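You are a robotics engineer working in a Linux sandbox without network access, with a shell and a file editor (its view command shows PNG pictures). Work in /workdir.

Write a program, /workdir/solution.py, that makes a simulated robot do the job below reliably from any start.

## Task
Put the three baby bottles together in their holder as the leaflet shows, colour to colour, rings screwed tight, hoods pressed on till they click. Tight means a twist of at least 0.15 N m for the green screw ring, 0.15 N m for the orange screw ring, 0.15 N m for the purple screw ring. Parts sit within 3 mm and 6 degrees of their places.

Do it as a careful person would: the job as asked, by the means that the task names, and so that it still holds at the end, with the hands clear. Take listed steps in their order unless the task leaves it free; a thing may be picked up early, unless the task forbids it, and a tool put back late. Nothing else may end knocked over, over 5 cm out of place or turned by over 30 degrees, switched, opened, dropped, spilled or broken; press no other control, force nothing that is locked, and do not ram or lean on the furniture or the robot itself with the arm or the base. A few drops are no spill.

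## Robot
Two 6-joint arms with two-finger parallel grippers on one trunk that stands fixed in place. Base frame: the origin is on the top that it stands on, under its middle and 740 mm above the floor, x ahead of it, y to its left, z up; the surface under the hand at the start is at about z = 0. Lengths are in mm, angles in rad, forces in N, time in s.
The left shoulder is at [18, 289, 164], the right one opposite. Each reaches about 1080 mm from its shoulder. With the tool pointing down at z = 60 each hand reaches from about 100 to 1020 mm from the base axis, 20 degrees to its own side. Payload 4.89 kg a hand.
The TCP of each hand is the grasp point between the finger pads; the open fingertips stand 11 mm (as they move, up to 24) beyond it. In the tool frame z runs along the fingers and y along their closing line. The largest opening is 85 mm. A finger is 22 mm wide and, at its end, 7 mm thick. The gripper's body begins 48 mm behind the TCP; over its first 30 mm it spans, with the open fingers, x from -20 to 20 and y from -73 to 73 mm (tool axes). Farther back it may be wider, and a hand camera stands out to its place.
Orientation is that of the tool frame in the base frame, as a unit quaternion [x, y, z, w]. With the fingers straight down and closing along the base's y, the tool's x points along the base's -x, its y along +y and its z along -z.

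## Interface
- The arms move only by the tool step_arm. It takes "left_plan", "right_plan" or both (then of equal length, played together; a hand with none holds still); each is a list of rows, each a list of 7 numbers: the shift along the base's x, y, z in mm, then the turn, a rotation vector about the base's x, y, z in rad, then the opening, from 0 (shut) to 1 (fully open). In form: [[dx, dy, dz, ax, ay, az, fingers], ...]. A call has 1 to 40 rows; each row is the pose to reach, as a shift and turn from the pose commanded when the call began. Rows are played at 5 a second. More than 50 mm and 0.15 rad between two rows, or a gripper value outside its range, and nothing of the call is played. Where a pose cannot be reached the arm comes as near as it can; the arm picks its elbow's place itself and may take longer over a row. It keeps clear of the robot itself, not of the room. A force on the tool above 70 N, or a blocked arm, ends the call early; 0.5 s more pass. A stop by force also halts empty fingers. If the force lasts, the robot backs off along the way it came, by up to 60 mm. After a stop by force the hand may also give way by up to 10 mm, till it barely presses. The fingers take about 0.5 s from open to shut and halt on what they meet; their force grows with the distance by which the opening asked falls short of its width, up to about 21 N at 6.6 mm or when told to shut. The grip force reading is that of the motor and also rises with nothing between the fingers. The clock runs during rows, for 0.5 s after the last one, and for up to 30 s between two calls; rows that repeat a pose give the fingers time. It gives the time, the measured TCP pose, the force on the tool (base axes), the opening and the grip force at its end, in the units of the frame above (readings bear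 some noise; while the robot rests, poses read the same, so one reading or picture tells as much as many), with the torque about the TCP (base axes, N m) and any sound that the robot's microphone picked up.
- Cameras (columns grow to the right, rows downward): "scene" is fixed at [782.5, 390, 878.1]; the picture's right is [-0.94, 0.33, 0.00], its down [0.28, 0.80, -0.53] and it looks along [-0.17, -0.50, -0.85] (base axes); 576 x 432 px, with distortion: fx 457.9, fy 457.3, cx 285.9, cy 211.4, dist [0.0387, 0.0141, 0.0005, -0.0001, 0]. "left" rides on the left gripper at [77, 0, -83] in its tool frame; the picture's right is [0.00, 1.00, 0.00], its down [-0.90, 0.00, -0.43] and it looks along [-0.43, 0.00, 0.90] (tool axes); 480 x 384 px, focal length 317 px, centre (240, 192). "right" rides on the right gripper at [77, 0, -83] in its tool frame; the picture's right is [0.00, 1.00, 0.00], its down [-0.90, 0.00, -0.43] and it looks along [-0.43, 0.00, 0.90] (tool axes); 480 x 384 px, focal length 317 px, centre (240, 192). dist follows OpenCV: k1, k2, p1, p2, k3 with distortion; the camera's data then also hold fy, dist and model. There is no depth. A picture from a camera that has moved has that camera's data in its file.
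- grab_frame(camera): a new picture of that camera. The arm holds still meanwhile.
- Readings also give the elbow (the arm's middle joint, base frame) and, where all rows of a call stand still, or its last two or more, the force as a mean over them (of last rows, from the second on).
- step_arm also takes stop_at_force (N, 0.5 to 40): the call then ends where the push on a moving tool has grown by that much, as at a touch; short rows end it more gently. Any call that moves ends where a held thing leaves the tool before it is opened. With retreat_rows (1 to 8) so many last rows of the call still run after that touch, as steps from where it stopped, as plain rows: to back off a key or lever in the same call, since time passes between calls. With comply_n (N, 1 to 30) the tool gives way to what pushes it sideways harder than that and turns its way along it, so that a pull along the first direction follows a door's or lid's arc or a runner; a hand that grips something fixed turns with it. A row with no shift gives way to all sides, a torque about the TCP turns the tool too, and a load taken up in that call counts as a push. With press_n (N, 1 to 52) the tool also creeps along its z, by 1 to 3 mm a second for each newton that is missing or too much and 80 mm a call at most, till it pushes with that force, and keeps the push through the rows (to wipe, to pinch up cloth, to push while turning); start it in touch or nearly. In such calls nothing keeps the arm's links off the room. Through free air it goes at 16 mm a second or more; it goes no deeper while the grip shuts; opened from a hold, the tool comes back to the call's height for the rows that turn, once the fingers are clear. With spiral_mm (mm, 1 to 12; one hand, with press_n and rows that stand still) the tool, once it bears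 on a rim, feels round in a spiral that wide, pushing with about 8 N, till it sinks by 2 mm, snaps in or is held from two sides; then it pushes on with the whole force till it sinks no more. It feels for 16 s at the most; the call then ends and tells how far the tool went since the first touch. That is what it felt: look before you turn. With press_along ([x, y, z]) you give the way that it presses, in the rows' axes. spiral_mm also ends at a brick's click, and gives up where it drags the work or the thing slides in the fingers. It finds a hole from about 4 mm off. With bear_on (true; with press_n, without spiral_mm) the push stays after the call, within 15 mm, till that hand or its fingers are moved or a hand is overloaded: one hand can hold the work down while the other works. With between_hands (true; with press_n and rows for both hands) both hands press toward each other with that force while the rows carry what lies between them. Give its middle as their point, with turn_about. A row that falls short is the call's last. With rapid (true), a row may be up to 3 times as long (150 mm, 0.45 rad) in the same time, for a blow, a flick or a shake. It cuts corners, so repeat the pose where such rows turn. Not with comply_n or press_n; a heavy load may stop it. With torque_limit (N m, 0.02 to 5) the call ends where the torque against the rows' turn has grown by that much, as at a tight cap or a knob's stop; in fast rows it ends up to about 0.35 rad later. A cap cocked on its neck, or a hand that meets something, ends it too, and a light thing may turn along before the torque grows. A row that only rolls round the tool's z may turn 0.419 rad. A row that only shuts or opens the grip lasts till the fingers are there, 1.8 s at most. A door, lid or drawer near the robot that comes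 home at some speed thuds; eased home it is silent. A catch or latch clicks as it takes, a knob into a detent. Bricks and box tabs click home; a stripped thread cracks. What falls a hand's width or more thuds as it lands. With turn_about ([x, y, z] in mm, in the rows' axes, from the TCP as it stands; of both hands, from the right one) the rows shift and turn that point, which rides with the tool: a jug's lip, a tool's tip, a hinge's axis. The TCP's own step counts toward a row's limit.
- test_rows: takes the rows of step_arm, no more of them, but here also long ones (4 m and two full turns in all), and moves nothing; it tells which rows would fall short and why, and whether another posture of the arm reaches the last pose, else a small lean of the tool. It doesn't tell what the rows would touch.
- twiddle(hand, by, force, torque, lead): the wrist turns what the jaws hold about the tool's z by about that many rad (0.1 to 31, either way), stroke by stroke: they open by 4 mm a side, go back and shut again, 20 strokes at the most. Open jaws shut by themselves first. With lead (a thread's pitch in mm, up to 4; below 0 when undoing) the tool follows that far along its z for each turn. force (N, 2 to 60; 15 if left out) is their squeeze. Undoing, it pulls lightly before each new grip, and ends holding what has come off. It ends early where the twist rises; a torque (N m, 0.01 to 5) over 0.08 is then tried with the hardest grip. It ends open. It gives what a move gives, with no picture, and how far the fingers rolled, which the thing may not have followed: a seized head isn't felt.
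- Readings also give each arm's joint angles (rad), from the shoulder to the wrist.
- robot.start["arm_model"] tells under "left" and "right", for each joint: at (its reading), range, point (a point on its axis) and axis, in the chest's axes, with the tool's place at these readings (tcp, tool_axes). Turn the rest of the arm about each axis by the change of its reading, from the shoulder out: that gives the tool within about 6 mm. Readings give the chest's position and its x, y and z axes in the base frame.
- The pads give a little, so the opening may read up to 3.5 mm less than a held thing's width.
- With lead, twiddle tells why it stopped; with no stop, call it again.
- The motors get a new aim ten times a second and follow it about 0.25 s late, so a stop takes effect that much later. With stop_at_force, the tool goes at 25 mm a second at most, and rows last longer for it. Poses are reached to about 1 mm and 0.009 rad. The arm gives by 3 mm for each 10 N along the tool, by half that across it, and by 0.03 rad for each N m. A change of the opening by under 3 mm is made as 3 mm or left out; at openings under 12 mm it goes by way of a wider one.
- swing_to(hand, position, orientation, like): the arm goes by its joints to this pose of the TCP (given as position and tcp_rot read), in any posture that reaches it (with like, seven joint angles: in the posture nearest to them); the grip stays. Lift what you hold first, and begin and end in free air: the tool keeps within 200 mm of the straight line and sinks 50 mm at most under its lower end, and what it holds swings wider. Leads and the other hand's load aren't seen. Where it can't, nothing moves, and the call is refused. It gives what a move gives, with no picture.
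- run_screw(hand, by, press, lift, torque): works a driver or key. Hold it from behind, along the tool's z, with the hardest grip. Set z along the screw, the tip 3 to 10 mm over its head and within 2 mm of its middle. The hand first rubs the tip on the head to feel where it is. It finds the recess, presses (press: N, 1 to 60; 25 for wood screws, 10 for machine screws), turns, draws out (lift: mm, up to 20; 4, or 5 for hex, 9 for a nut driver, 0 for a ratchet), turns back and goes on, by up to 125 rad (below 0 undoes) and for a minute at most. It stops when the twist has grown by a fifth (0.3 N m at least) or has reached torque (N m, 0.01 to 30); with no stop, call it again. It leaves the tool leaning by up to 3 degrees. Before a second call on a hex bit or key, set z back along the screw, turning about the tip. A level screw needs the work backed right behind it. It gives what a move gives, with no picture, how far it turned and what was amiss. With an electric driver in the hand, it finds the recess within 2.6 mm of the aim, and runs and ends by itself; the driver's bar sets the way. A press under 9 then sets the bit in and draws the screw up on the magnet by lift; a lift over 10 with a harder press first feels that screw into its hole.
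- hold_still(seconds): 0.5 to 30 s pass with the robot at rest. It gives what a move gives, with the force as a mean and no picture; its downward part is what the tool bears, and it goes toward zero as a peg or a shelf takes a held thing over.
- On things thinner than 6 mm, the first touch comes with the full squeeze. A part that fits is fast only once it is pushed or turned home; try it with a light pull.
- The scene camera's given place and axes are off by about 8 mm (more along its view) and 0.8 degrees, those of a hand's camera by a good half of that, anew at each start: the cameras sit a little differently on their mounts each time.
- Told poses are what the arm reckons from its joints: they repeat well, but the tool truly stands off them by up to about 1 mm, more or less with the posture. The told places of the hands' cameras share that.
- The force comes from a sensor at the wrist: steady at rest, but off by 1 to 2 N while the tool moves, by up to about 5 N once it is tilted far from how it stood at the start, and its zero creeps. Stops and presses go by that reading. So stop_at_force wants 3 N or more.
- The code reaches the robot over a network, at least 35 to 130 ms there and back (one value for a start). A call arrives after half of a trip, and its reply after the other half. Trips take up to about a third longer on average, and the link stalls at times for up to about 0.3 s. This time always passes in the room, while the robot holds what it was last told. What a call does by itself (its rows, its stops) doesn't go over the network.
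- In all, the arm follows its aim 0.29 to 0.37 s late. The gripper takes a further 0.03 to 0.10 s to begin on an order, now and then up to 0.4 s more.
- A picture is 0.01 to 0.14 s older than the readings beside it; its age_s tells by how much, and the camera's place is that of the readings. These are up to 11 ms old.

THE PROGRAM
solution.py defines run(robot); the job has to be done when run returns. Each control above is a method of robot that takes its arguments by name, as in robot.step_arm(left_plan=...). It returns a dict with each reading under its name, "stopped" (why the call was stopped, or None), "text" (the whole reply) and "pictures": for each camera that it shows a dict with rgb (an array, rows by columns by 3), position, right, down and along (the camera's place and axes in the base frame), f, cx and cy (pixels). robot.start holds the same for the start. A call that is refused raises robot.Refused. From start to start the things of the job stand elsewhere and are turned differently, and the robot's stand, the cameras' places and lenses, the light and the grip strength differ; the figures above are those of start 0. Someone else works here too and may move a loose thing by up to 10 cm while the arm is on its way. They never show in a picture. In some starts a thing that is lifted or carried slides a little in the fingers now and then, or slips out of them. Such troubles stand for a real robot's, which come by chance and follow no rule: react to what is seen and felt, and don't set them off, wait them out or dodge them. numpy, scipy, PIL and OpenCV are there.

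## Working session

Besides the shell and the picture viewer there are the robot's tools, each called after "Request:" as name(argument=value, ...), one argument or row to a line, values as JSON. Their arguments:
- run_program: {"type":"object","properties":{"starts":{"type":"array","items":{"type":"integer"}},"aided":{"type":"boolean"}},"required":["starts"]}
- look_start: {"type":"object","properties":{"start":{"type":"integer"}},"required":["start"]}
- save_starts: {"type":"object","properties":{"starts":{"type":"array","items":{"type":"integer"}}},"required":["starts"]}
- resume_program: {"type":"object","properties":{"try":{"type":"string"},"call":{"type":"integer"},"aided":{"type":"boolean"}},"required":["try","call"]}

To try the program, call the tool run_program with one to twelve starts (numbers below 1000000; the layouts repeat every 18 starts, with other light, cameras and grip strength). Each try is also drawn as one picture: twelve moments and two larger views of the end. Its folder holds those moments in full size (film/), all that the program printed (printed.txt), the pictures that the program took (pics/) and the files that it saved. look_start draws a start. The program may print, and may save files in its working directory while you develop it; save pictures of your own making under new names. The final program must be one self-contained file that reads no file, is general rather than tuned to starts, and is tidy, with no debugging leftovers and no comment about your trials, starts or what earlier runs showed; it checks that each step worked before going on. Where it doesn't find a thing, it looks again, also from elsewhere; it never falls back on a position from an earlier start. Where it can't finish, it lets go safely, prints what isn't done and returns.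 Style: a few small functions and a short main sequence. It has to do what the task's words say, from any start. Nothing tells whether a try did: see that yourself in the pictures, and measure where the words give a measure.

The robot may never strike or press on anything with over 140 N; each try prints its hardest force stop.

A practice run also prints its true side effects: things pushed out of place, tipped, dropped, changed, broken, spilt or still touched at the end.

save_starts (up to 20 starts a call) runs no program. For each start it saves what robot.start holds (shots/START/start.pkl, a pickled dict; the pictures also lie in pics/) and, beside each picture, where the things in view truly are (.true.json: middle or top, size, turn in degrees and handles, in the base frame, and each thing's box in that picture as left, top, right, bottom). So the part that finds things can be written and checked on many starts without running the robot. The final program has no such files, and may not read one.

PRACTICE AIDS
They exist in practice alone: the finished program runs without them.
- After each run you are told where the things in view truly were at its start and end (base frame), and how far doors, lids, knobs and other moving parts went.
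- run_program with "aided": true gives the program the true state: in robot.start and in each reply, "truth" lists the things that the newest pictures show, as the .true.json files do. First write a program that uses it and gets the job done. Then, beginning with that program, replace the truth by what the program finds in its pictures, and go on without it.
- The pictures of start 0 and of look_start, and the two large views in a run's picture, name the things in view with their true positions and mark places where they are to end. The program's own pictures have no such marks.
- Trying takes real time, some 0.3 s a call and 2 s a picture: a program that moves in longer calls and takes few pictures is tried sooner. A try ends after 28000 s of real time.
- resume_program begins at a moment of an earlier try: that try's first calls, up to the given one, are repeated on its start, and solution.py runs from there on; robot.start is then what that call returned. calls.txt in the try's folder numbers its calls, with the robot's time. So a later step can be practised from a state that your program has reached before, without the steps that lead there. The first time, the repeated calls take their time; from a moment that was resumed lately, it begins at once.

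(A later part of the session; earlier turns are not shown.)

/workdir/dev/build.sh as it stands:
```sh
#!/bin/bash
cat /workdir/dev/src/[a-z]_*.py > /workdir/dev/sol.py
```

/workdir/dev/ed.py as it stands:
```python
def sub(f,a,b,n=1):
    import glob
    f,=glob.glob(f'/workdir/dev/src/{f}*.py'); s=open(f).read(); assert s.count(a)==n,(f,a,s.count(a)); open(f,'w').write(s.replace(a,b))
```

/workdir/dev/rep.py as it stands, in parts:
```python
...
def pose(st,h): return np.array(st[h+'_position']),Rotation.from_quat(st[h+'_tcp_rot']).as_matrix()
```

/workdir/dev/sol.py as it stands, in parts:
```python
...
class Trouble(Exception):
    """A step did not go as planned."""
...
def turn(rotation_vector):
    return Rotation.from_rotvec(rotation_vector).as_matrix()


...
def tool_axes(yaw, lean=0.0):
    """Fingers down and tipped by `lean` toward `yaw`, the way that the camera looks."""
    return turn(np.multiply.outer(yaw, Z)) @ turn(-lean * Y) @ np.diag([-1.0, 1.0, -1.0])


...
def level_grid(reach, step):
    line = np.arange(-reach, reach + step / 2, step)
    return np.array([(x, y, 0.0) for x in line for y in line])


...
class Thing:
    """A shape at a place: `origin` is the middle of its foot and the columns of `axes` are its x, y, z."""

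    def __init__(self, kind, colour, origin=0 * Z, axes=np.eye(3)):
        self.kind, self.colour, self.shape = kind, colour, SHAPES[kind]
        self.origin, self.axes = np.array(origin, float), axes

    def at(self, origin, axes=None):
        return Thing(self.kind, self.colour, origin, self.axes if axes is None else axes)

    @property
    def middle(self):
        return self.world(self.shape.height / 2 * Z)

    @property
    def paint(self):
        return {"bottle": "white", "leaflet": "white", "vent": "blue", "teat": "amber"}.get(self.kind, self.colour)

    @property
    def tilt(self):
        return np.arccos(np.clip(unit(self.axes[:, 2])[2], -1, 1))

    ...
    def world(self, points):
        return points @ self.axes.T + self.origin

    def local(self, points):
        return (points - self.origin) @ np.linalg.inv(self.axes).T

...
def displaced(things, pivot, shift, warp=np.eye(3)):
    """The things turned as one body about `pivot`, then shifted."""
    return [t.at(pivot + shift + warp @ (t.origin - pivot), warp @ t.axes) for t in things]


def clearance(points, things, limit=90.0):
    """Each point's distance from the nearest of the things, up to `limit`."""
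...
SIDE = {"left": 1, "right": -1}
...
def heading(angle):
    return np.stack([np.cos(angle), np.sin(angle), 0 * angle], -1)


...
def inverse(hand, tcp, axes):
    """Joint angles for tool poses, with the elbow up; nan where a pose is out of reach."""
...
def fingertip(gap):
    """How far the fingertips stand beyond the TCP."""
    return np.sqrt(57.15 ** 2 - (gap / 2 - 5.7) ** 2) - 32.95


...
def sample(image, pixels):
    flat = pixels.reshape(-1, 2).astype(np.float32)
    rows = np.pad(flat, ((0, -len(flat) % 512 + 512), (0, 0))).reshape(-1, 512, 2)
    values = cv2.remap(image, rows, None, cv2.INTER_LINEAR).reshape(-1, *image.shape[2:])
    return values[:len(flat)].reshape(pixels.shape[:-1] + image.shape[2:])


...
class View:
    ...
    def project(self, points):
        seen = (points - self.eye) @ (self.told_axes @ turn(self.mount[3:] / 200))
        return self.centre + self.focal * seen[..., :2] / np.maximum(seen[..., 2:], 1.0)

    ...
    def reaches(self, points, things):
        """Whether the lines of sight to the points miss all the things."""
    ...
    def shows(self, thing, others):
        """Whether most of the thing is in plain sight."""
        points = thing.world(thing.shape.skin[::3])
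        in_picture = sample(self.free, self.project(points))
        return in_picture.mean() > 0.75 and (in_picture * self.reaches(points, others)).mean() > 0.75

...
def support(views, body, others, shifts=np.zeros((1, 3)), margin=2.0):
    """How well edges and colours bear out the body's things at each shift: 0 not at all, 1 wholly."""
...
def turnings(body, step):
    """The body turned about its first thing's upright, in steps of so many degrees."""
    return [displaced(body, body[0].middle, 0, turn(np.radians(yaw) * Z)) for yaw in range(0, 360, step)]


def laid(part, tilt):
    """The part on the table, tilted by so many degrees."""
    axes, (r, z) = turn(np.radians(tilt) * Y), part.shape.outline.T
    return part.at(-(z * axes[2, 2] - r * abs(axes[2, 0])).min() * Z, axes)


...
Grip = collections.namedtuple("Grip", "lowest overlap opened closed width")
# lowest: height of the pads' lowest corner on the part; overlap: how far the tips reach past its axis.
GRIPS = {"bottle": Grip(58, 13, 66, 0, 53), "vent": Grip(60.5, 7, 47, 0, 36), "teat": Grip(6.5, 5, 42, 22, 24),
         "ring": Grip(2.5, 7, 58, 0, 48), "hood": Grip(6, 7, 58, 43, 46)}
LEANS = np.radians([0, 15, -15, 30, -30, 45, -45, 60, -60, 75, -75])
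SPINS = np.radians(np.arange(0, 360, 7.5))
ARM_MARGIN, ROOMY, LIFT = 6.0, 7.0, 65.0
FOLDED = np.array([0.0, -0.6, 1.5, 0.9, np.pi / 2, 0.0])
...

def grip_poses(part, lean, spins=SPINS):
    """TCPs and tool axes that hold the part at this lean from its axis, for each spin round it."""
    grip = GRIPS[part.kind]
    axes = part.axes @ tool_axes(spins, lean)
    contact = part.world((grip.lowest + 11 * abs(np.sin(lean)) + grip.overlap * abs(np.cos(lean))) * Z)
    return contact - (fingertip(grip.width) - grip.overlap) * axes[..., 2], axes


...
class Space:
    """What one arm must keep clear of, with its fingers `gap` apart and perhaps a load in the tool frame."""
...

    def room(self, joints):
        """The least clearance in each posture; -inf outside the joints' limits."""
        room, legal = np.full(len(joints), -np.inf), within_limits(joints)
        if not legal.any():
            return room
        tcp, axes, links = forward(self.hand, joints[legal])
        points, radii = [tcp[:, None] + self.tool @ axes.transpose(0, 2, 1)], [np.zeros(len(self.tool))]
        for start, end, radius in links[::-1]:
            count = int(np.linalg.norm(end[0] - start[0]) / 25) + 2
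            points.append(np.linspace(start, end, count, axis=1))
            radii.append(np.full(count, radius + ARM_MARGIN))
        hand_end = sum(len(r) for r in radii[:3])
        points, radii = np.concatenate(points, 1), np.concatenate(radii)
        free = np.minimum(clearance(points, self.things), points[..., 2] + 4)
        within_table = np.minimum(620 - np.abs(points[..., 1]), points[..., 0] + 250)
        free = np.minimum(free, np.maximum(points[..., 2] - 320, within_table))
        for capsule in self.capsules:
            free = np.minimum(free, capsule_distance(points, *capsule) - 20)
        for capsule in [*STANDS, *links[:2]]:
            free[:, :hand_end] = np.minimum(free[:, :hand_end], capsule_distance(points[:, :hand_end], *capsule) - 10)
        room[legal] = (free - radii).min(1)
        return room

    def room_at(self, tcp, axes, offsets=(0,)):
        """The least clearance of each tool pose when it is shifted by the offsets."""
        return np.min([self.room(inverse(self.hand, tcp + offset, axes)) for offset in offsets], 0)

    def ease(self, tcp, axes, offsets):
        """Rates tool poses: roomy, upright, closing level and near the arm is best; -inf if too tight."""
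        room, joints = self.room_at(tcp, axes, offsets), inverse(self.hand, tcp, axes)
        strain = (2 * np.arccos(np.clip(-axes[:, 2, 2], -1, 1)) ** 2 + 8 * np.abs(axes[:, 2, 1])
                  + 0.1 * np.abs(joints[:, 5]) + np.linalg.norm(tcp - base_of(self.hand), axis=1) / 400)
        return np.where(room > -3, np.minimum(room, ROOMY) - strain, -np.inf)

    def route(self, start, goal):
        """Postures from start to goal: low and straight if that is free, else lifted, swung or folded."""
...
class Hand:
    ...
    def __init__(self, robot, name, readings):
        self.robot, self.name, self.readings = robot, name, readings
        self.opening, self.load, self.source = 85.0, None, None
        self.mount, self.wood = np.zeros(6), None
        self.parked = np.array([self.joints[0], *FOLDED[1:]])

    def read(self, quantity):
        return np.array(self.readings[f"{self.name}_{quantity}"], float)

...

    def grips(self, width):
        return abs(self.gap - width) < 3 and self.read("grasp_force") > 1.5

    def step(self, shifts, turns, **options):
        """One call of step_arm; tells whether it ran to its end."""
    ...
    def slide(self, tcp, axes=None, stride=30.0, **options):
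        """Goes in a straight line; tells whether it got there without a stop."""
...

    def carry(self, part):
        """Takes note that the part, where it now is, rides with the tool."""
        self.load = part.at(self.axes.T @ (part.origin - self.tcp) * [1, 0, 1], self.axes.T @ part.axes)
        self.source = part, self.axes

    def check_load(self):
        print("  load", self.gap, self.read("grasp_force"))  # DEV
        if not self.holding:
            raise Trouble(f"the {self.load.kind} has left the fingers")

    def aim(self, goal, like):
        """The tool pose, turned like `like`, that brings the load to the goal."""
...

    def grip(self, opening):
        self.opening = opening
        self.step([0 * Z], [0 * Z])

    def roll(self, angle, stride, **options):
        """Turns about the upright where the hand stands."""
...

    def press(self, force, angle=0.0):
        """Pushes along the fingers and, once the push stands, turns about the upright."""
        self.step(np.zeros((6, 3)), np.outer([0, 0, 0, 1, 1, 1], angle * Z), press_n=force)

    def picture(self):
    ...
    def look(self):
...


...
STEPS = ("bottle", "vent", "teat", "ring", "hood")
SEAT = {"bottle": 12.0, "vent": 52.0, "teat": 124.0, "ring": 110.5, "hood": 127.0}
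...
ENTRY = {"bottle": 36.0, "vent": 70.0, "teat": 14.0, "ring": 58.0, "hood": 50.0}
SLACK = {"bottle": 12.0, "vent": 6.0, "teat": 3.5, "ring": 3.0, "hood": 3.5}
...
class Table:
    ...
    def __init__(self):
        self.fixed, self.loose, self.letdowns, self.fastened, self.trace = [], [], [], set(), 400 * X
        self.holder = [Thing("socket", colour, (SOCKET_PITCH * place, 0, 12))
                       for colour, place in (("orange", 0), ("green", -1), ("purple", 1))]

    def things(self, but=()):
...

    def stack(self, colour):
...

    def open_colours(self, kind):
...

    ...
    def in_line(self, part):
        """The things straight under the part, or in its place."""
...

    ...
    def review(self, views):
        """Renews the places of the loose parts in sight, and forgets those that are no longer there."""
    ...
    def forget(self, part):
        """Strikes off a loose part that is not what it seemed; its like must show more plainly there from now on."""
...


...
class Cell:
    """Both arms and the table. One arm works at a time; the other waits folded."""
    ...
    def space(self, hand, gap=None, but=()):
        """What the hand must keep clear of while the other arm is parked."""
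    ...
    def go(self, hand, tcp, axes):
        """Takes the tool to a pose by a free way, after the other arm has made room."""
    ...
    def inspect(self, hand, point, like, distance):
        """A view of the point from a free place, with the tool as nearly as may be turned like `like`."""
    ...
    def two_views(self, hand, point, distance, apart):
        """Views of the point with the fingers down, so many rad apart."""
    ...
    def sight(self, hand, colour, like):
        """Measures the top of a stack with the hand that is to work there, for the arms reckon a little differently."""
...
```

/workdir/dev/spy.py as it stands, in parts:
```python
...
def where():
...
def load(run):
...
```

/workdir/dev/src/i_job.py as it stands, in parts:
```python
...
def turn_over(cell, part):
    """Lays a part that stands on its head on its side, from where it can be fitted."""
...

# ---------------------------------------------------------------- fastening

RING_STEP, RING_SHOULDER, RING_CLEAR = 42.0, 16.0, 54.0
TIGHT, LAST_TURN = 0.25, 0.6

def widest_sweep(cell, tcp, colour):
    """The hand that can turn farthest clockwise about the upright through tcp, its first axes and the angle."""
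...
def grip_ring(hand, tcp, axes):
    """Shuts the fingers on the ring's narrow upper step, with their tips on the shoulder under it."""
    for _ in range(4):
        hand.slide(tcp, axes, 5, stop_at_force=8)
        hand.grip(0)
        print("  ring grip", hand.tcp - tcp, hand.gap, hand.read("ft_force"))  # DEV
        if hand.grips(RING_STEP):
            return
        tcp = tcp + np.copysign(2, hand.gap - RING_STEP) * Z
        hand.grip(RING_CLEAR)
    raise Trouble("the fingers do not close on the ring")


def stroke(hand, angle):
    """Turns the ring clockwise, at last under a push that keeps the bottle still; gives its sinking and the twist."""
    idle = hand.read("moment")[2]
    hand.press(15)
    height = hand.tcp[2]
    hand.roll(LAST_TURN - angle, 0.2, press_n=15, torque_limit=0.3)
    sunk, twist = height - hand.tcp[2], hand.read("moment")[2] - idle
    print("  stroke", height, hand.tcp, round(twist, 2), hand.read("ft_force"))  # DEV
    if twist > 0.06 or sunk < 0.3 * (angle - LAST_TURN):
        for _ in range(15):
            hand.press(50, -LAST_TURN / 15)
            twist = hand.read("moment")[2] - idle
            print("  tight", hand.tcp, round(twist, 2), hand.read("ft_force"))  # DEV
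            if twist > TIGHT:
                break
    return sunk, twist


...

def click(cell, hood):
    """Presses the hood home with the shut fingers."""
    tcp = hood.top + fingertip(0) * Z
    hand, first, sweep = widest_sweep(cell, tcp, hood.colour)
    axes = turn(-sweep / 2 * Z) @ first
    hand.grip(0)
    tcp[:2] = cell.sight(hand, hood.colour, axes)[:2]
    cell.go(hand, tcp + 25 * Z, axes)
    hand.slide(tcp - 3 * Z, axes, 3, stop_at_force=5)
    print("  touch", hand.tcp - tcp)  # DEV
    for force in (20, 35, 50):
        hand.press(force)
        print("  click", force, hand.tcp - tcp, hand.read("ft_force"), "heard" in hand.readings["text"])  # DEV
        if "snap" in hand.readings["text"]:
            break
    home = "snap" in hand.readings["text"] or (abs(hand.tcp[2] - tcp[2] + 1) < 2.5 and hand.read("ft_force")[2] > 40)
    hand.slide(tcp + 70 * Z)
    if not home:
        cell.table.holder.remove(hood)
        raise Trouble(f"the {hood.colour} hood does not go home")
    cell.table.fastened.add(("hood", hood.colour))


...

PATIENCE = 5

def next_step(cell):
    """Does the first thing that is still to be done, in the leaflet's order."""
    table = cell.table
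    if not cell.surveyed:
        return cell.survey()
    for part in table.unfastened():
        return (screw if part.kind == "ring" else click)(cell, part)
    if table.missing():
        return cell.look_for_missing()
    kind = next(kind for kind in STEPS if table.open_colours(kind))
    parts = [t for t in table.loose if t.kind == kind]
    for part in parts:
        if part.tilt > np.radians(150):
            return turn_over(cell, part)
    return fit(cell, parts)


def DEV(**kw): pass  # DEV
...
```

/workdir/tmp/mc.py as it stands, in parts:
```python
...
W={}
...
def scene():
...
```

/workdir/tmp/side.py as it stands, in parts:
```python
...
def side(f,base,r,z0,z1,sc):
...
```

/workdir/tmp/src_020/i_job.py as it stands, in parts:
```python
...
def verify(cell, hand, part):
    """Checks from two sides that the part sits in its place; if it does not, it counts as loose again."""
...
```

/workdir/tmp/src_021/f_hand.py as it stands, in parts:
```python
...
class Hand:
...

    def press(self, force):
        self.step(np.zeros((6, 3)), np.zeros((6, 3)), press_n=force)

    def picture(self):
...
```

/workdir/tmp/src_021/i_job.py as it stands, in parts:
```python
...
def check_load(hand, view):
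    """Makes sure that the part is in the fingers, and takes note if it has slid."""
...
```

View /workdir/tmp/o.png

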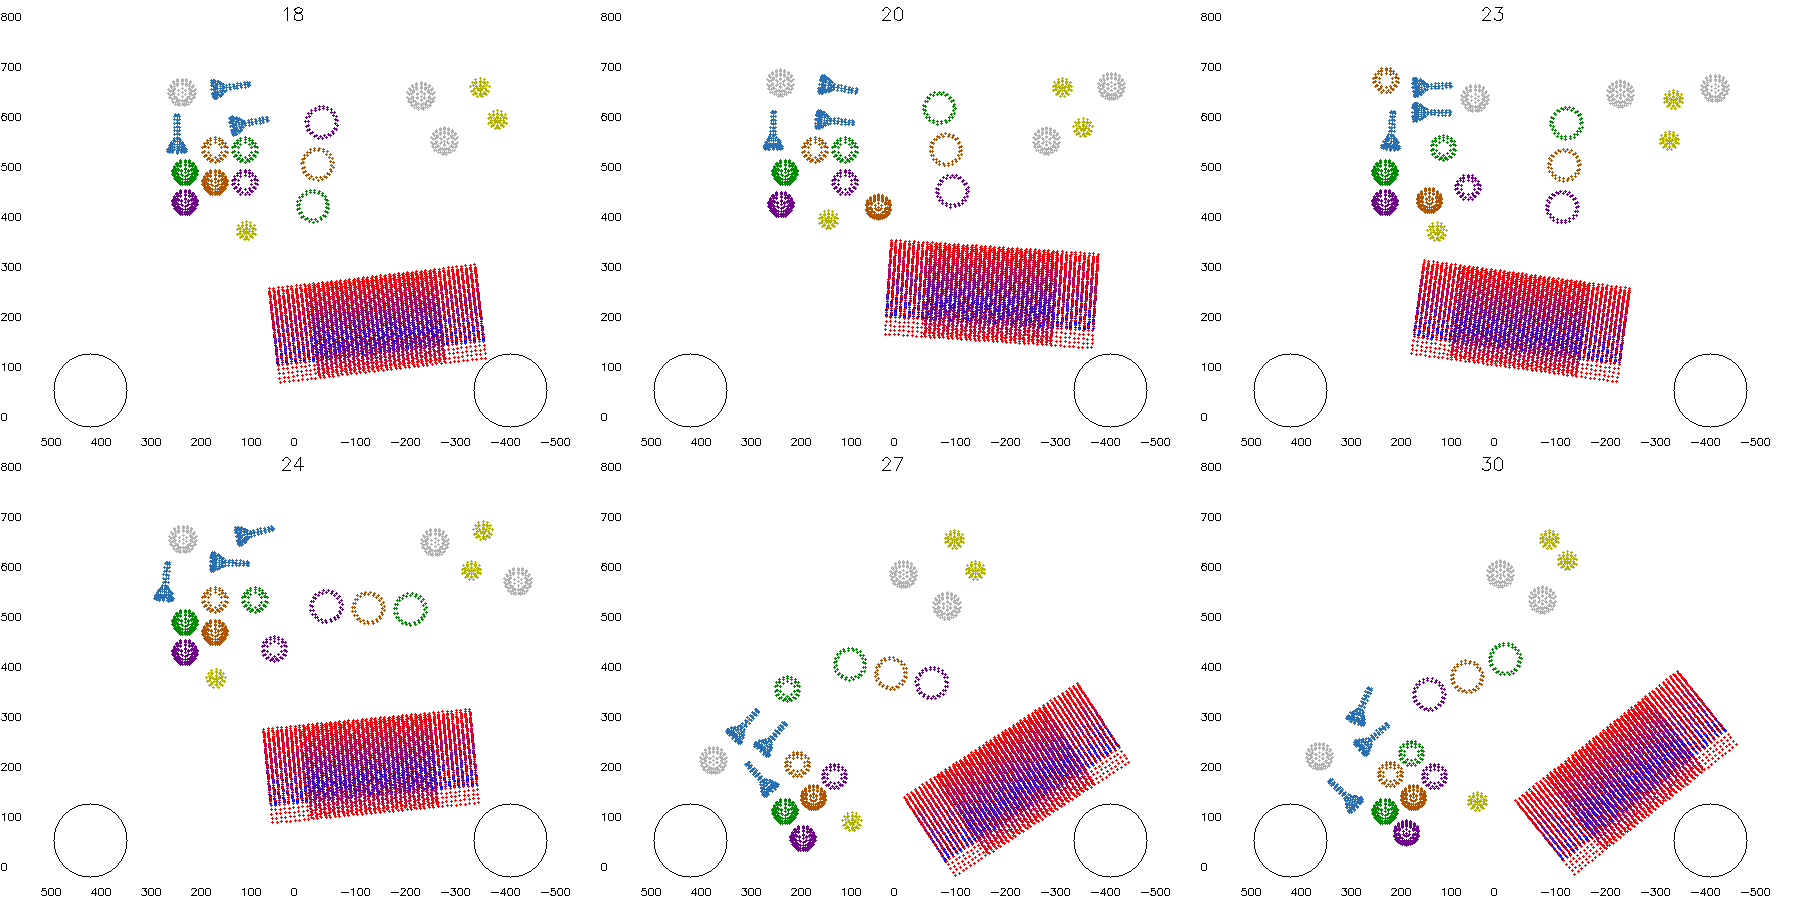

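```bash
cd /workdir; python - <<'E'
import sys; sys.path.insert(0,'dev')
from ed import sub
sub('c','''        return in_picture.mean() > 0.75 and (in_picture * self.reaches(points, others)).mean() > 0.75''',
'''        return (sample(self.free, self.project(thing.middle)) > 0 and in_picture.mean() > 0.75
                and (in_picture * self.reaches(points, others)).mean() > 0.75)''')
sub('e','''"teat": Grip(6.5, 5, 42, 22, 24),''','''"teat": Grip(6.5, 5, 42, 22, 23),''')
sub('e','''LEANS = np''','''PINCH_HEIGHTS = {"bottle": (45, 25, 65), "vent": (64, 37), "teat": (14, 22), "ring": (10,), "hood": (21,)}
LEANS = np''')
sub('e','''def grip_poses(part, lean, spins=SPINS):
    """TCPs and tool axes that hold the part at this lean from its axis, for each spin round it."""
    grip = GRIPS[part.kind]
    axes = part.axes @ tool_axes(spins, lean)
    contact = part.world((grip.lowest + 11 * abs(np.sin(lean)) + grip.overlap * abs(np.cos(lean))) * Z)
    return contact - (fingertip(grip.width) - grip.overlap) * axes[..., 2], axes
''','''def grip_poses(part, lean):
    """TCPs and tool axes that hold the part at this lean from its axis, for each spin round it."""
    grip = GRIPS[part.kind]
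    axes = part.axes @ tool_axes(SPINS, lean)
    contact = part.world((grip.lowest + 11 * abs(np.sin(lean)) + grip.overlap * np.cos(lean)) * Z)
    return contact - (fingertip(grip.width) - grip.overlap) * axes[..., 2], axes


def pinch_poses(part, height, lean):
    """TCPs and tool axes, all round the upright, whose fingers close level on a point of the part's axis."""
    axes, contact = tool_axes(SPINS, lean), part.world(height * Z)
    overlap = min(11.0, (contact[2] - 1 - 11 * abs(np.sin(lean))) / np.cos(lean))
    return contact - (fingertip(20) - overlap) * axes[..., 2], axes
''')
sub('e','''    def ease(self, tcp, axes, offsets):
        """Rates tool poses: roomy, upright, closing level and near the arm is best; -inf if too tight."""''',
'''    def ease(self, tcp, axes, offsets, least=0.0):
        """Rates tool poses: roomy, upright, closing level and near the arm is best; -inf with less room than `least`."""''')
sub('e','''np.where(room > -3, np.minimum''','''np.where(room > least, np.minimum''')
sub('e','''        return np.min([self.room(inverse(self.hand, tcp + offset, axes)) for offset in offsets], 0)
''','''        room = np.full(len(axes), np.inf)
        for offset in offsets:
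            open_yet = room > 2 * TIGHTEST
            room[open_yet] = np.minimum(room[open_yet], self.room(inverse(self.hand, tcp + offset, axes)[open_yet]))
        return room
''')
sub('e','ARM_MARGIN, ROOMY, LIFT = 6.0, 7.0, 65.0','ARM_MARGIN, ROOMY, TIGHTEST, LIFT = 6.0, 7.0, -6.0, 65.0')
sub('f','''        self.opening, self.load, self.source = 85.0, None, None''','''        self.opening, self.load, self.load_width, self.source = 85.0, None, None, None''')
sub('f','''    @property
    def holding(self):
        return self.load is not None and self.grips(GRIPS[self.load.kind].width)
''','''    @property
    def squeezing(self):
        return self.gap > 5 and self.read("grasp_force") > 1.5
''')
sub('f','''    def grips(self, width):
        return abs(self.gap - width) < 3 and self.read("grasp_force") > 1.5
''','''    def grips(self, width, play=4.5):
        return self.squeezing and abs(self.gap - width) < play
''')
sub('f','''        self.source = part, self.axes
''','''        self.source, self.load_width = (part, self.axes), self.gap
''')
sub('f','''        if not self.holding:
            raise Trouble(f"the {self.load.kind} has left the fingers")''','''        if not self.grips(self.load_width):
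            raise Trouble(f"the {self.load.kind} has slipped")''')
sub('f','''        self.opening = opening
''','''        self.opening = min(opening, 85.0)
''')
sub('g','''self.fastened, self.trace = [], [], [], set(), 400 * X
''','''self.fastened, self.trace = [], [], [], set(), 400 * X
        self.misses = collections.Counter()
''')
s=open('dev/src/i_job.py').read()
b=s.index('# ---------------------------------------------------------------- fastening')
s='''

# ---------------------------------------------------------------- choosing a grip

Plan = collections.namedtuple("Plan", "ease hand part tcp axes opened goal like")
NO_PLAN = Plan(-np.inf, *[None] * 7)


def pick_ease(cell, hand, tcp, axes, opened, but, least=0.0):
    return cell.space(hand, opened, but).ease(tcp, axes, (0, -25 * axes[..., 2], -70 * axes[..., 2], LIFT * Z), least)


def next_poses(part, places):
    """Where a part may go next, and the leans to try: into its place or, from its head, onto its side."""
    if part.tilt < np.radians(150):
        return [goal for goal in places if part.colour in (None, goal.colour)], LEANS
    lying = laid(part, 90)
    lying.origin[:2] += (part.middle - lying.middle)[:2]
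    return [goal for goal, in turnings([lying], 45)], np.pi - LEANS[3:9]


def choose(cell, kind, parts):
    """The easiest way to bring one of the parts a step on."""
    best, places, opened = NO_PLAN, cell.table.places(kind), GRIPS[kind].opened

    @functools.cache
    def placing(hand, goal, lean):
        tcp, axes = grip_poses(goal, lean)
        ease = cell.space(hand, opened, cell.table.in_line(goal)).ease(tcp, axes, (0, (ENTRY[kind] + 10) * Z))
        return ease.max(), axes[ease.argmax()]

    for part, hand in itertools.product(parts, cell.hands):
        goals, leans = next_poses(part, places)
        for lean in leans:
            tcp, axes = grip_poses(part, lean)
            ease = pick_ease(cell, hand, tcp, axes, opened, [part])
            for goal in goals if ease.max() + ROOMY - 1 > best.ease else ():
                place_ease, like = placing(hand, goal, lean)
                if ease.max() + place_ease > best.ease:
                    best = Plan(ease.max() + place_ease, hand, part, tcp[ease.argmax()], axes[ease.argmax()], opened, goal, like)
    return best


def choose_pinch(cell, part):
    """The easiest way to get hold of a part at all; square to its axis or along it is best."""
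    best = NO_PLAN
    for lean, hand, height in itertools.product(LEANS[:9], cell.hands, PINCH_HEIGHTS[part.kind]):
        tcp, axes = pinch_poses(part, height, lean)
        skew = np.abs(np.sin(2 * np.arccos(axes[..., 1] @ part.axes[:, 2])))
        for opened in (24, 36, 46, 58, 70, 85) if best.ease < 2 else ():
            fits = clearance(tcp[:, None] + finger_faces(opened) @ axes.transpose(0, 2, 1), [part]).min(1) > 2
            if fits.any():
                ease = pick_ease(cell, hand, tcp[fits], axes[fits], opened, [], TIGHTEST) - 2 * skew[fits]
                if ease.max() > best.ease:
                    best = Plan(ease.max(), hand, part, tcp[fits][ease.argmax()], axes[fits][ease.argmax()], opened, None, None)
    return best


def choose_spot(cell, hand):
    """A roomy place for the load, as it lay, from which it can be fitted; with the tool's axes there."""
    part, axes = hand.source
    points = level_grid(240, 30) + [420, 40, 0]
    costs = np.linalg.norm(points - part.middle, axis=1) / 20 - clearance(points + 20 * Z, [part, *cell.table.things()])
    spins = turn(np.outer(SPINS[::4], Z))
    for point in points[np.argsort(costs)[:60:3]]:
        spots = [displaced([part], part.middle, (point - part.middle) * [1, 1, 0], spin)[0] for spin in spins]
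        tcp = np.array([spot.origin for spot in spots]) - spins @ axes @ hand.load.origin
        ease = cell.space(hand, hand.gap + RELEASE).ease(tcp, spins @ axes, (LIFT * Z, 4 * Z))
        for i in np.argsort(-ease)[:min(3, np.isfinite(ease).sum())]:
            if choose(cell, part.kind, [spots[i]]).hand:
                return spots[i], spins[i] @ axes
    raise Trouble(f"there is no better place for the {part.kind}")


# ---------------------------------------------------------------- fitting a part

NUDGES = [0 * Z, *1.6 * heading(np.radians([90, 270, 0, 180])), *3.0 * heading(np.radians([45, 225, 135, 315]))]
RELEASE = 12.0


def approach(cell, plan):
    """Looks at the part twice on the way to it; gives the planned grip on the part as it was last seen."""
    hand, part = plan.hand, plan.part
    offset, relative, colour = part.local(plan.tcp), part.axes.T @ plan.axes, part.colour

    def renewed(view):
        cell.table.review([view])
        tcp, axes = part.world(offset), part.axes @ relative
        free = pick_ease(cell, hand, tcp[None], axes[None], plan.opened, [part], -2 if plan.goal else TIGHTEST - 2)
        if part not in cell.table.loose or part.colour != colour or free == -np.inf:
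            raise Trouble(f"things at the {part.kind} are not as they were")
        return tcp, axes

    hand.grip(plan.opened)
    tcp, axes = renewed(cell.inspect(hand, part.middle, plan.axes, 130))
    cell.go(hand, tcp - 70 * axes[:, 2], axes)
    return renewed(hand.look())


def pick(cell, plan):
    hand, part, grip = plan.hand, plan.part, GRIPS[plan.part.kind]
    print("plan", part.kind, plan.goal and plan.goal.colour, hand.name, part.middle, np.degrees([part.tilt, np.arccos(-plan.axes[2, 2])]).round(), plan.opened, round(plan.ease, 1))  # DEV
    tcp, axes = approach(cell, plan)
    hand.slide(tcp - 55 * axes[:, 2], axes)
    if hand.slide(tcp, axes, 5, stop_at_force=8):
        hand.grip(grip.closed)
    print("  gripped", hand.gap, hand.read("grasp_force"))  # DEV
    if not (hand.grips(grip.width) if plan.goal else hand.squeezing):
        hand.grip(plan.opened)
        hand.slide(tcp - 70 * axes[:, 2], axes)
        cell.table.misses[part] += 1
        raise Trouble(f"the fingers did not close on the {part.kind}")
    cell.table.loose.remove(part)
    hand.carry(part)
    hand.slide(hand.tcp + LIFT * Z, stride=15)
    hand.check_load()


def lower(hand, tcp, axes):
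    """Lowers the load gently to the pose, or till it meets something; tells how far short it stays."""
    if hand.tcp[2] < tcp[2] + 15 or hand.slide(tcp + 12 * Z, axes, 5, stop_at_force=6):
        hand.slide(tcp - 1 * Z, axes, 2, stop_at_force=5)
    print("  lowered", hand.tcp - tcp, hand.read("ft_force"), hand.gap)  # DEV
    return hand.tcp[2] - tcp[2]


def let_go(hand, rise):
    hand.grip(hand.gap + RELEASE)
    hand.load = None
    hand.slide(hand.tcp + rise * Z, stride=15)


def set_down(cell, hand, spot, like):
    """Lays the load on the table and looks how it has come to rest."""
    tcp, axes = hand.aim(spot, like)
    cell.go(hand, tcp + LIFT * Z, axes)
    lower(hand, tcp, axes)
    let_go(hand, LIFT)
    cell.table.loose.append(spot)
    cell.table.review(cell.two_views(hand, spot.middle, 150, 1.5))


def place(cell, hand, goal, like):
    """Sets the load on its stack; where it catches on a rim, tries again a little to each side."""
    table, short = cell.table, ENTRY[goal.kind] - 5
    tcp, axes = hand.aim(goal, like)
    cell.go(hand, tcp + (short + 15) * Z, axes)
    if support([hand.look()], table.holder, [*table.fixed, *table.loose, hand.held]) < 0.3:
        raise Trouble("the holder is not where it was")
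    for nudge in NUDGES:
        hand.slide(tcp + nudge + (short + 5) * Z, axes)
        hand.check_load()
        short = lower(hand, tcp + nudge, axes)
        if short < SLACK[goal.kind]:
            return let_go(hand, ENTRY[goal.kind] + 10)
    hand.slide(tcp + (ENTRY[goal.kind] + 10) * Z, axes, 10)
    raise Trouble(f"the {goal.kind} does not go into its place")


def fit(cell, plan):
    hand, goal = plan.hand, plan.goal
    like = tool_axes(np.arctan2(-plan.like[0, 1], plan.like[1, 1])) if goal.kind == "vent" else plan.like
    goal.origin[:2] = cell.sight(hand, goal.colour, like)[:2]
    pick(cell, plan)
    place(cell, hand, goal, plan.like)
    cell.table.trace = goal.origin
    cell.verify(hand, goal)


def move_aside(cell, part):
    """Takes a part that offers no good grip to where it does."""
    plan = choose_pinch(cell, part) if cell.table.misses[part] < 4 else NO_PLAN
    if not plan.hand:
        cell.table.forget(part)
        raise Trouble(f"there is no hold on the {part.kind}")
    pick(cell, plan)
    set_down(cell, plan.hand, *choose_spot(cell, plan.hand))
    raise Trouble(f"a {part.kind} lies awkwardly")


def advance(cell, kind):
    """Fits a part of the kind, or first brings it into a pose from which it can be fitted."""
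    parts = [t for t in cell.table.loose if t.kind == kind]
    plan = choose(cell, kind, [t for t in parts if cell.table.misses[t] < 2])
    if not plan.hand:
        move_aside(cell, parts[0])
    elif plan.goal.tilt > 1:
        pick(cell, plan)
        set_down(cell, plan.hand, plan.goal, plan.like)
    else:
        fit(cell, plan)


def free_hands(cell):
    """Puts what a hand still holds back where it came from, or notes where it was lost."""
    for hand in cell.hands:
        if hand.load and hand.squeezing:
            set_down(cell, hand, *hand.source)
        elif hand.load:
            cell.table.trace, hand.load = hand.tcp, None


'''+s[b:]
a=s.index('def stroke('); b=s.index('def click(')
s=s[:a]+'''def stroke(hand, angle, stride, force):
    """Turns the ring clockwise under a push; gives its sinking and whether the twist rose to TIGHT."""
    hand.press(force)
    height = hand.tcp[2]
    hand.roll(-angle, stride, press_n=force, torque_limit=TIGHT)
    print("  stroke", force, height, hand.tcp, hand.read("moment")[2], hand.read("ft_force"))  # DEV
    return height - hand.tcp[2], "torque" in (hand.readings["stopped"] or "")


def screw(cell, ring):
    """Runs the ring down stroke by stroke, then tightens it under a push that keeps the bottle from turning."""
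    above = RING_SHOULDER + fingertip(RING_STEP)
    tcp, seated, down = ring.world(above * Z), SEAT["ring"] + above, False
    hand, first, sweep = widest_sweep(cell, tcp, ring.colour)
    hand.grip(RING_CLEAR)
    tcp[:2] = cell.sight(hand, ring.colour, first)[:2]
    cell.go(hand, tcp + 60 * Z, first)
    start = hand.joints[5]
    for _ in range(int(20 / sweep) + 3):
        grip_ring(hand, tcp, first)
        angle, stride, force = (1.4, 0.04, 50) if down else (sweep, 0.2, 15)
        sunk, taut = stroke(hand, angle, stride, force)
        down = hand.tcp[2] < seated + 2.5 and (taut or sunk < 0.8 * RING_PITCH * angle / (2 * np.pi))
        tight = down and taut and hand.grips(RING_STEP, 3)
        tcp[2] = seated if down else max(tcp[2] - sunk, seated)
        cell.table.stack(ring.colour)[-1].origin[2] = tcp[2] - above
        hand.grip(RING_CLEAR)
        hand.slide(tcp + (70 if tight else 12) * Z)
        if tight:
            return cell.table.fastened.add(("ring", ring.colour))
        hand.roll(SIDE[hand.name] * (start - hand.joints[5]), 0.4)
    raise Trouble(f"the {ring.colour} ring does not get tight")


'''+s[b:]
open('dev/src/i_job.py','w').write(s)
sub('i','''RING_STEP, RING_SHOULDER, RING_CLEAR = 42.0, 16.0, 54.0
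TIGHT, LAST_TURN = 0.25, 0.6''','''RING_STEP, RING_SHOULDER, RING_CLEAR, RING_PITCH = 42.0, 16.0, 54.0, 4.0
TIGHT = 0.3''')
sub('i','''        if hand.grips(RING_STEP):''','''        if hand.grips(RING_STEP, 3):''')
sub('i','''    kind = next(kind for kind in STEPS if table.open_colours(kind))
    parts = [t for t in table.loose if t.kind == kind]
    for part in parts:
        if part.tilt > np.radians(150):
            return turn_over(cell, part)
    return fit(cell, parts)
''','''    return advance(cell, next(kind for kind in STEPS if table.open_colours(kind)))
''')
sub('i','PATIENCE = 5','PATIENCE = 8')
sub('f','''    def press(self, force, angle=0.0):
        """Pushes along the fingers and, once the push stands, turns about the upright."""
        self.step(np.zeros((6, 3)), np.outer([0, 0, 0, 1, 1, 1], angle * Z), press_n=force)
''','''    def press(self, force):
        self.step(np.zeros((6, 3)), np.zeros((6, 3)), press_n=force)
''')
sub('i','''            fits = clearance(tcp[:, None] + finger_faces(opened) @ axes.transpose(0, 2, 1), [part]).min(1) > 2
''','''            fits = Space(hand.name, [part], [], opened).tool_room(tcp, axes) > 2.5
''')
sub('e','''    def room(self, joints):''','''    def tool_room(self, tcp, axes):
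        """The least clearance of the gripper alone in each pose."""
        return clearance(tcp[:, None] + self.tool @ axes.transpose(0, 2, 1), self.things).min(1)

    def room(self, joints):''')
E
bash dev/build.sh; cat > tmp/mc2.py <<'E'
import sys; sys.path.insert(0,'/workdir/tmp')
from mc import *
cnt=collections.Counter()
for i in range(int(sys.argv[2])):
    s,cell,part=scene(); t0=time.time(); cnt[part.kind,'n']+=1
    if choose(cell,part.kind,[part]).hand: cnt['t']+=time.time()-t0; continue
    t1=time.time(); p=choose_pinch(cell,part); t2=time.time(); msg='NO PINCH'
    if p.hand:
        h=p.hand; keep=dict(h.readings); room=cell.space(h,p.opened,[part]).room_at(p.tcp[None],p.axes[None],(0,-25*p.axes[:,2],-70*p.axes[:,2],LIFT*Z))[0]
        h.readings.update({h.name+'_position':p.tcp,h.name+'_tcp_rot':Rotation.from_matrix(p.axes).as_quat(),h.name+'_finger_gap':p.opened-10})
        cell.table.loose.remove(part); h.carry(part)
        msg=f'{h.name} room {room:.0f} open {p.opened} tilt {np.degrees(np.arccos(-p.axes[2,2])):.0f} skew {np.degrees(np.arcsin(abs(p.axes[:,1]@part.axes[:,2]))):.0f}'
        try:
            spot,like=choose_spot(cell,h); msg+=f' -> {spot.middle[:2].round()}'
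            tcp,axes=h.aim(spot,like); cell.space(h).route(inverse(h.name,p.tcp+LIFT*Z,p.axes),inverse(h.name,tcp+LIFT*Z,axes))
        except Trouble as e: msg+=' FAIL '+str(e)
    print(s,part.kind,round(np.degrees(part.tilt)),part.middle[:2].round(),msg,'t %.0f %.0f'%(t2-t1,time.time()-t2),flush=True)
print(cnt)
E
(timeout 560 python tmp/mc2.py 1 120 > tmp/mc1.txt 2>&1 & timeout 560 python tmp/mc2.py 2 120 > tmp/mc2.txt 2>&1; wait); cat tmp/mc1.txt tmp/mc2.txt | sed "s/[(',)]//g" | sort -k2,3
```

```text
Counter{t: 177.1361484527588 vent n: 28 bottle n: 28 teat n: 27 hood n: 21 ring n: 16}
Counter{t: 183.5863118171692 vent n: 30 teat n: 28 ring n: 23 hood n: 23 bottle n: 16}
19 bottle 90 [ 679. -266.] right room 8 open 70 tilt 0 skew 1 -> [ 660. -110.] t 0 4
20 bottle 90 [ 709. -396.] NO PINCH t 2 0
23 bottle 90 [ 641. -236.] left room 1 open 85 tilt 15 skew 31 -> [630.  10.] t 3 3
23 bottle 90 [ 709. -388.] right room -6 open 85 tilt 15 skew 17 -> [570.  10.] t 2 3
24 bottle 90 [ 559. -481.] NO PINCH t 2 0
24 bottle 90 [ 642. -285.] left room 24 open 85 tilt 15 skew 17 -> [ 390. -110.] t 1 6
27 bottle 90 [225. 374.] left room 10 open 85 tilt 15 skew 25 FAIL there is no better place for the bottle t 0 44
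27 bottle 90 [234. 349.] left room 8 open 85 tilt 15 skew 19 -> [480. 280.] t 0 3
18 ring 90 [475. 120.] left room 18 open 46 tilt 0 skew 87 -> [360. 130.] t 1 2
23 teat 0 [ 617. -379.] right room -6 open 46 tilt 15 skew 0 -> [600.  10.] t 9 4
18 teat 110 [ 601. -463.] NO PINCH t 3 0
18 teat 110 [ 645. -416.] left room 9 open 58 tilt 30 skew 31 -> [ 660. -200.] t 1 1
18 teat 110 [ 670. -425.] NO PINCH t 4 0
18 teat 110 [ 691. -287.] left room 10 open 58 tilt 15 skew 4 -> [ 600. -200.] t 1 1
19 teat 110 [ 540. -283.] left room 12 open 58 tilt 0 skew 2 -> [ 630. -200.] t 1 3
19 teat 110 [ 541. -276.] left room 12 open 58 tilt 0 skew 2 -> [ 630. -200.] t 1 1
19 teat 110 [ 633. -265.] left room 12 open 58 tilt 0 skew 2 -> [240. 130.] t 1 8
19 teat 110 [428. 148.] left room 12 open 85 tilt 0 skew 70 -> [300. 220.] t 1 2
19 teat 110 [489.  39.] left room 10 open 58 tilt 0 skew 1 -> [330. 280.] t 1 10
20 teat 110 [445. 191.] left room 8 open 70 tilt 0 skew 65 -> [330. 160.] t 1 1
21 teat 110 [428. 156.] right room 3 open 58 tilt 15 skew 59 -> [ 600. -170.] t 16 1
23 teat 110 [ 567. -286.] left room 13 open 70 tilt 15 skew 70 -> [660.  10.] t 2 1
23 teat 110 [ 592. -381.] right room -5 open 46 tilt 30 skew 12 -> [600.  10.] t 7 2
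23 teat 110 [ 607. -298.] left room 2 open 58 tilt 15 skew 59 -> [660.  10.] t 8 0
23 teat 110 [ 718. -327.] NO PINCH t 5 0
23 teat 110 [379. 170.] left room 8 open 58 tilt 0 skew 14 -> [660.  70.] t 1 4
23 teat 110 [419.  87.] left room 8 open 85 tilt 0 skew 70 -> [330. 280.] t 1 2
24 teat 110 [ 580. -391.] left room 9 open 58 tilt 30 skew 21 -> [ 660. -200.] t 2 1
25 teat 110 [429. 153.] right room 4 open 70 tilt 15 skew 66 -> [660.  70.] t 18 1
30 teat 110 [ 565. -103.] left room 12 open 58 tilt 0 skew 1 -> [ 480. -170.] t 1 1
18 vent 79 [560. 241.] left room 8 open 46 tilt 0 skew 0 -> [660. 190.] t 1 2
19 vent 79 [560. 245.] left room 8 open 46 tilt 0 skew 1 -> [660. 190.] t 1 2
30 vent 79 [168. 374.] left room 5 open 36 tilt 30 skew 7 -> [300. 280.] t 1 1
34 vent 79 [173. 277.] left room 5 open 24 tilt 15 skew 1 -> [390. 280.] t 1 1
```

```bash
cd /workdir; cat > tmp/mc3.py <<'E'
import sys; sys.path.insert(0,'/workdir/tmp')
from mc import *
R2=R
for s in STARTS:
    T=[Thing(*k) for k in W[s]]; out=[]
    for n,kind in enumerate(STEPS):
      row=''
      for c in COLOURS:
        cell=Cell(R); t=cell.table
        t.fixed=[T[0],Thing('ribs',None,T[0].origin,T[0].axes)]; t.holder=T[1:4]
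        t.loose=[p for p in T[4:] if STEPS.index(p.kind)>n]
        for k in STEPS[:n+1]:
            for c2 in COLOURS:
                if (k,c2)!=(kind,c): t.holder.append(Thing(k,c2,[*t.stack(c2)[0].origin[:2],SEAT[k]]))
        goal,=t.places(kind); r=''
        for hand in cell.hands:
            ok=[round(np.degrees(abs(l))) for l in LEANS if np.isfinite(cell.space(hand,GRIPS[kind].opened,t.in_line(goal)).ease(*grip_poses(goal,l),(0,(ENTRY[kind]+10)*Z)).max())]
            r+=str(max(ok,default=-15)//15)
        row+=r+' '
      out.append(kind+' '+row)
    print(s,'|'.join(out),flush=True)
E
python tmp/mc3.py 0
```

```text
18 bottle 55 54 53 |vent 55 55 55 |teat 55 55 55 |ring 55 54 54 |hood 55 54 53 
19 bottle 55 33 34 |vent 55 55 55 |teat 55 54 45 |ring 55 44 45 |hood 55 34 35 
20 bottle 54 45 45 |vent 55 55 55 |teat 55 55 55 |ring 55 55 55 |hood 55 55 55 
21 bottle 55 44 55 |vent 55 55 55 |teat 55 55 55 |ring 55 55 55 |hood 55 55 55 
22 bottle 55 44 55 |vent 55 55 55 |teat 55 55 55 |ring 55 55 55 |hood 55 55 55 
23 bottle 53 44 45 |vent 55 55 55 |teat 55 55 55 |ring 54 55 55 |hood 53 55 55 
24 bottle 33 33 55 |vent 55 55 55 |teat 44 54 55 |ring 44 44 55 |hood 33 43 55 
25 bottle 45 33 55 |vent 55 55 55 |teat 45 45 55 |ring 45 45 55 |hood 45 35 55 
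26 bottle 55 33 55 |vent 55 55 55 |teat 55 55 55 |ring 55 44 55 |hood 55 43 55 
27 bottle 53 54 54 |vent 54 55 55 |teat 54 54 55 |ring 54 54 54 |hood 54 54 54 
30 bottle 53 53 53 |vent 55 54 55 |teat 54 54 54 |ring 54 54 54 |hood 54 54 54 
34 bottle 53 33 54 |vent 55 55 54 |teat 55 55 54 |ring 55 55 54 |hood 55 55 54 
```

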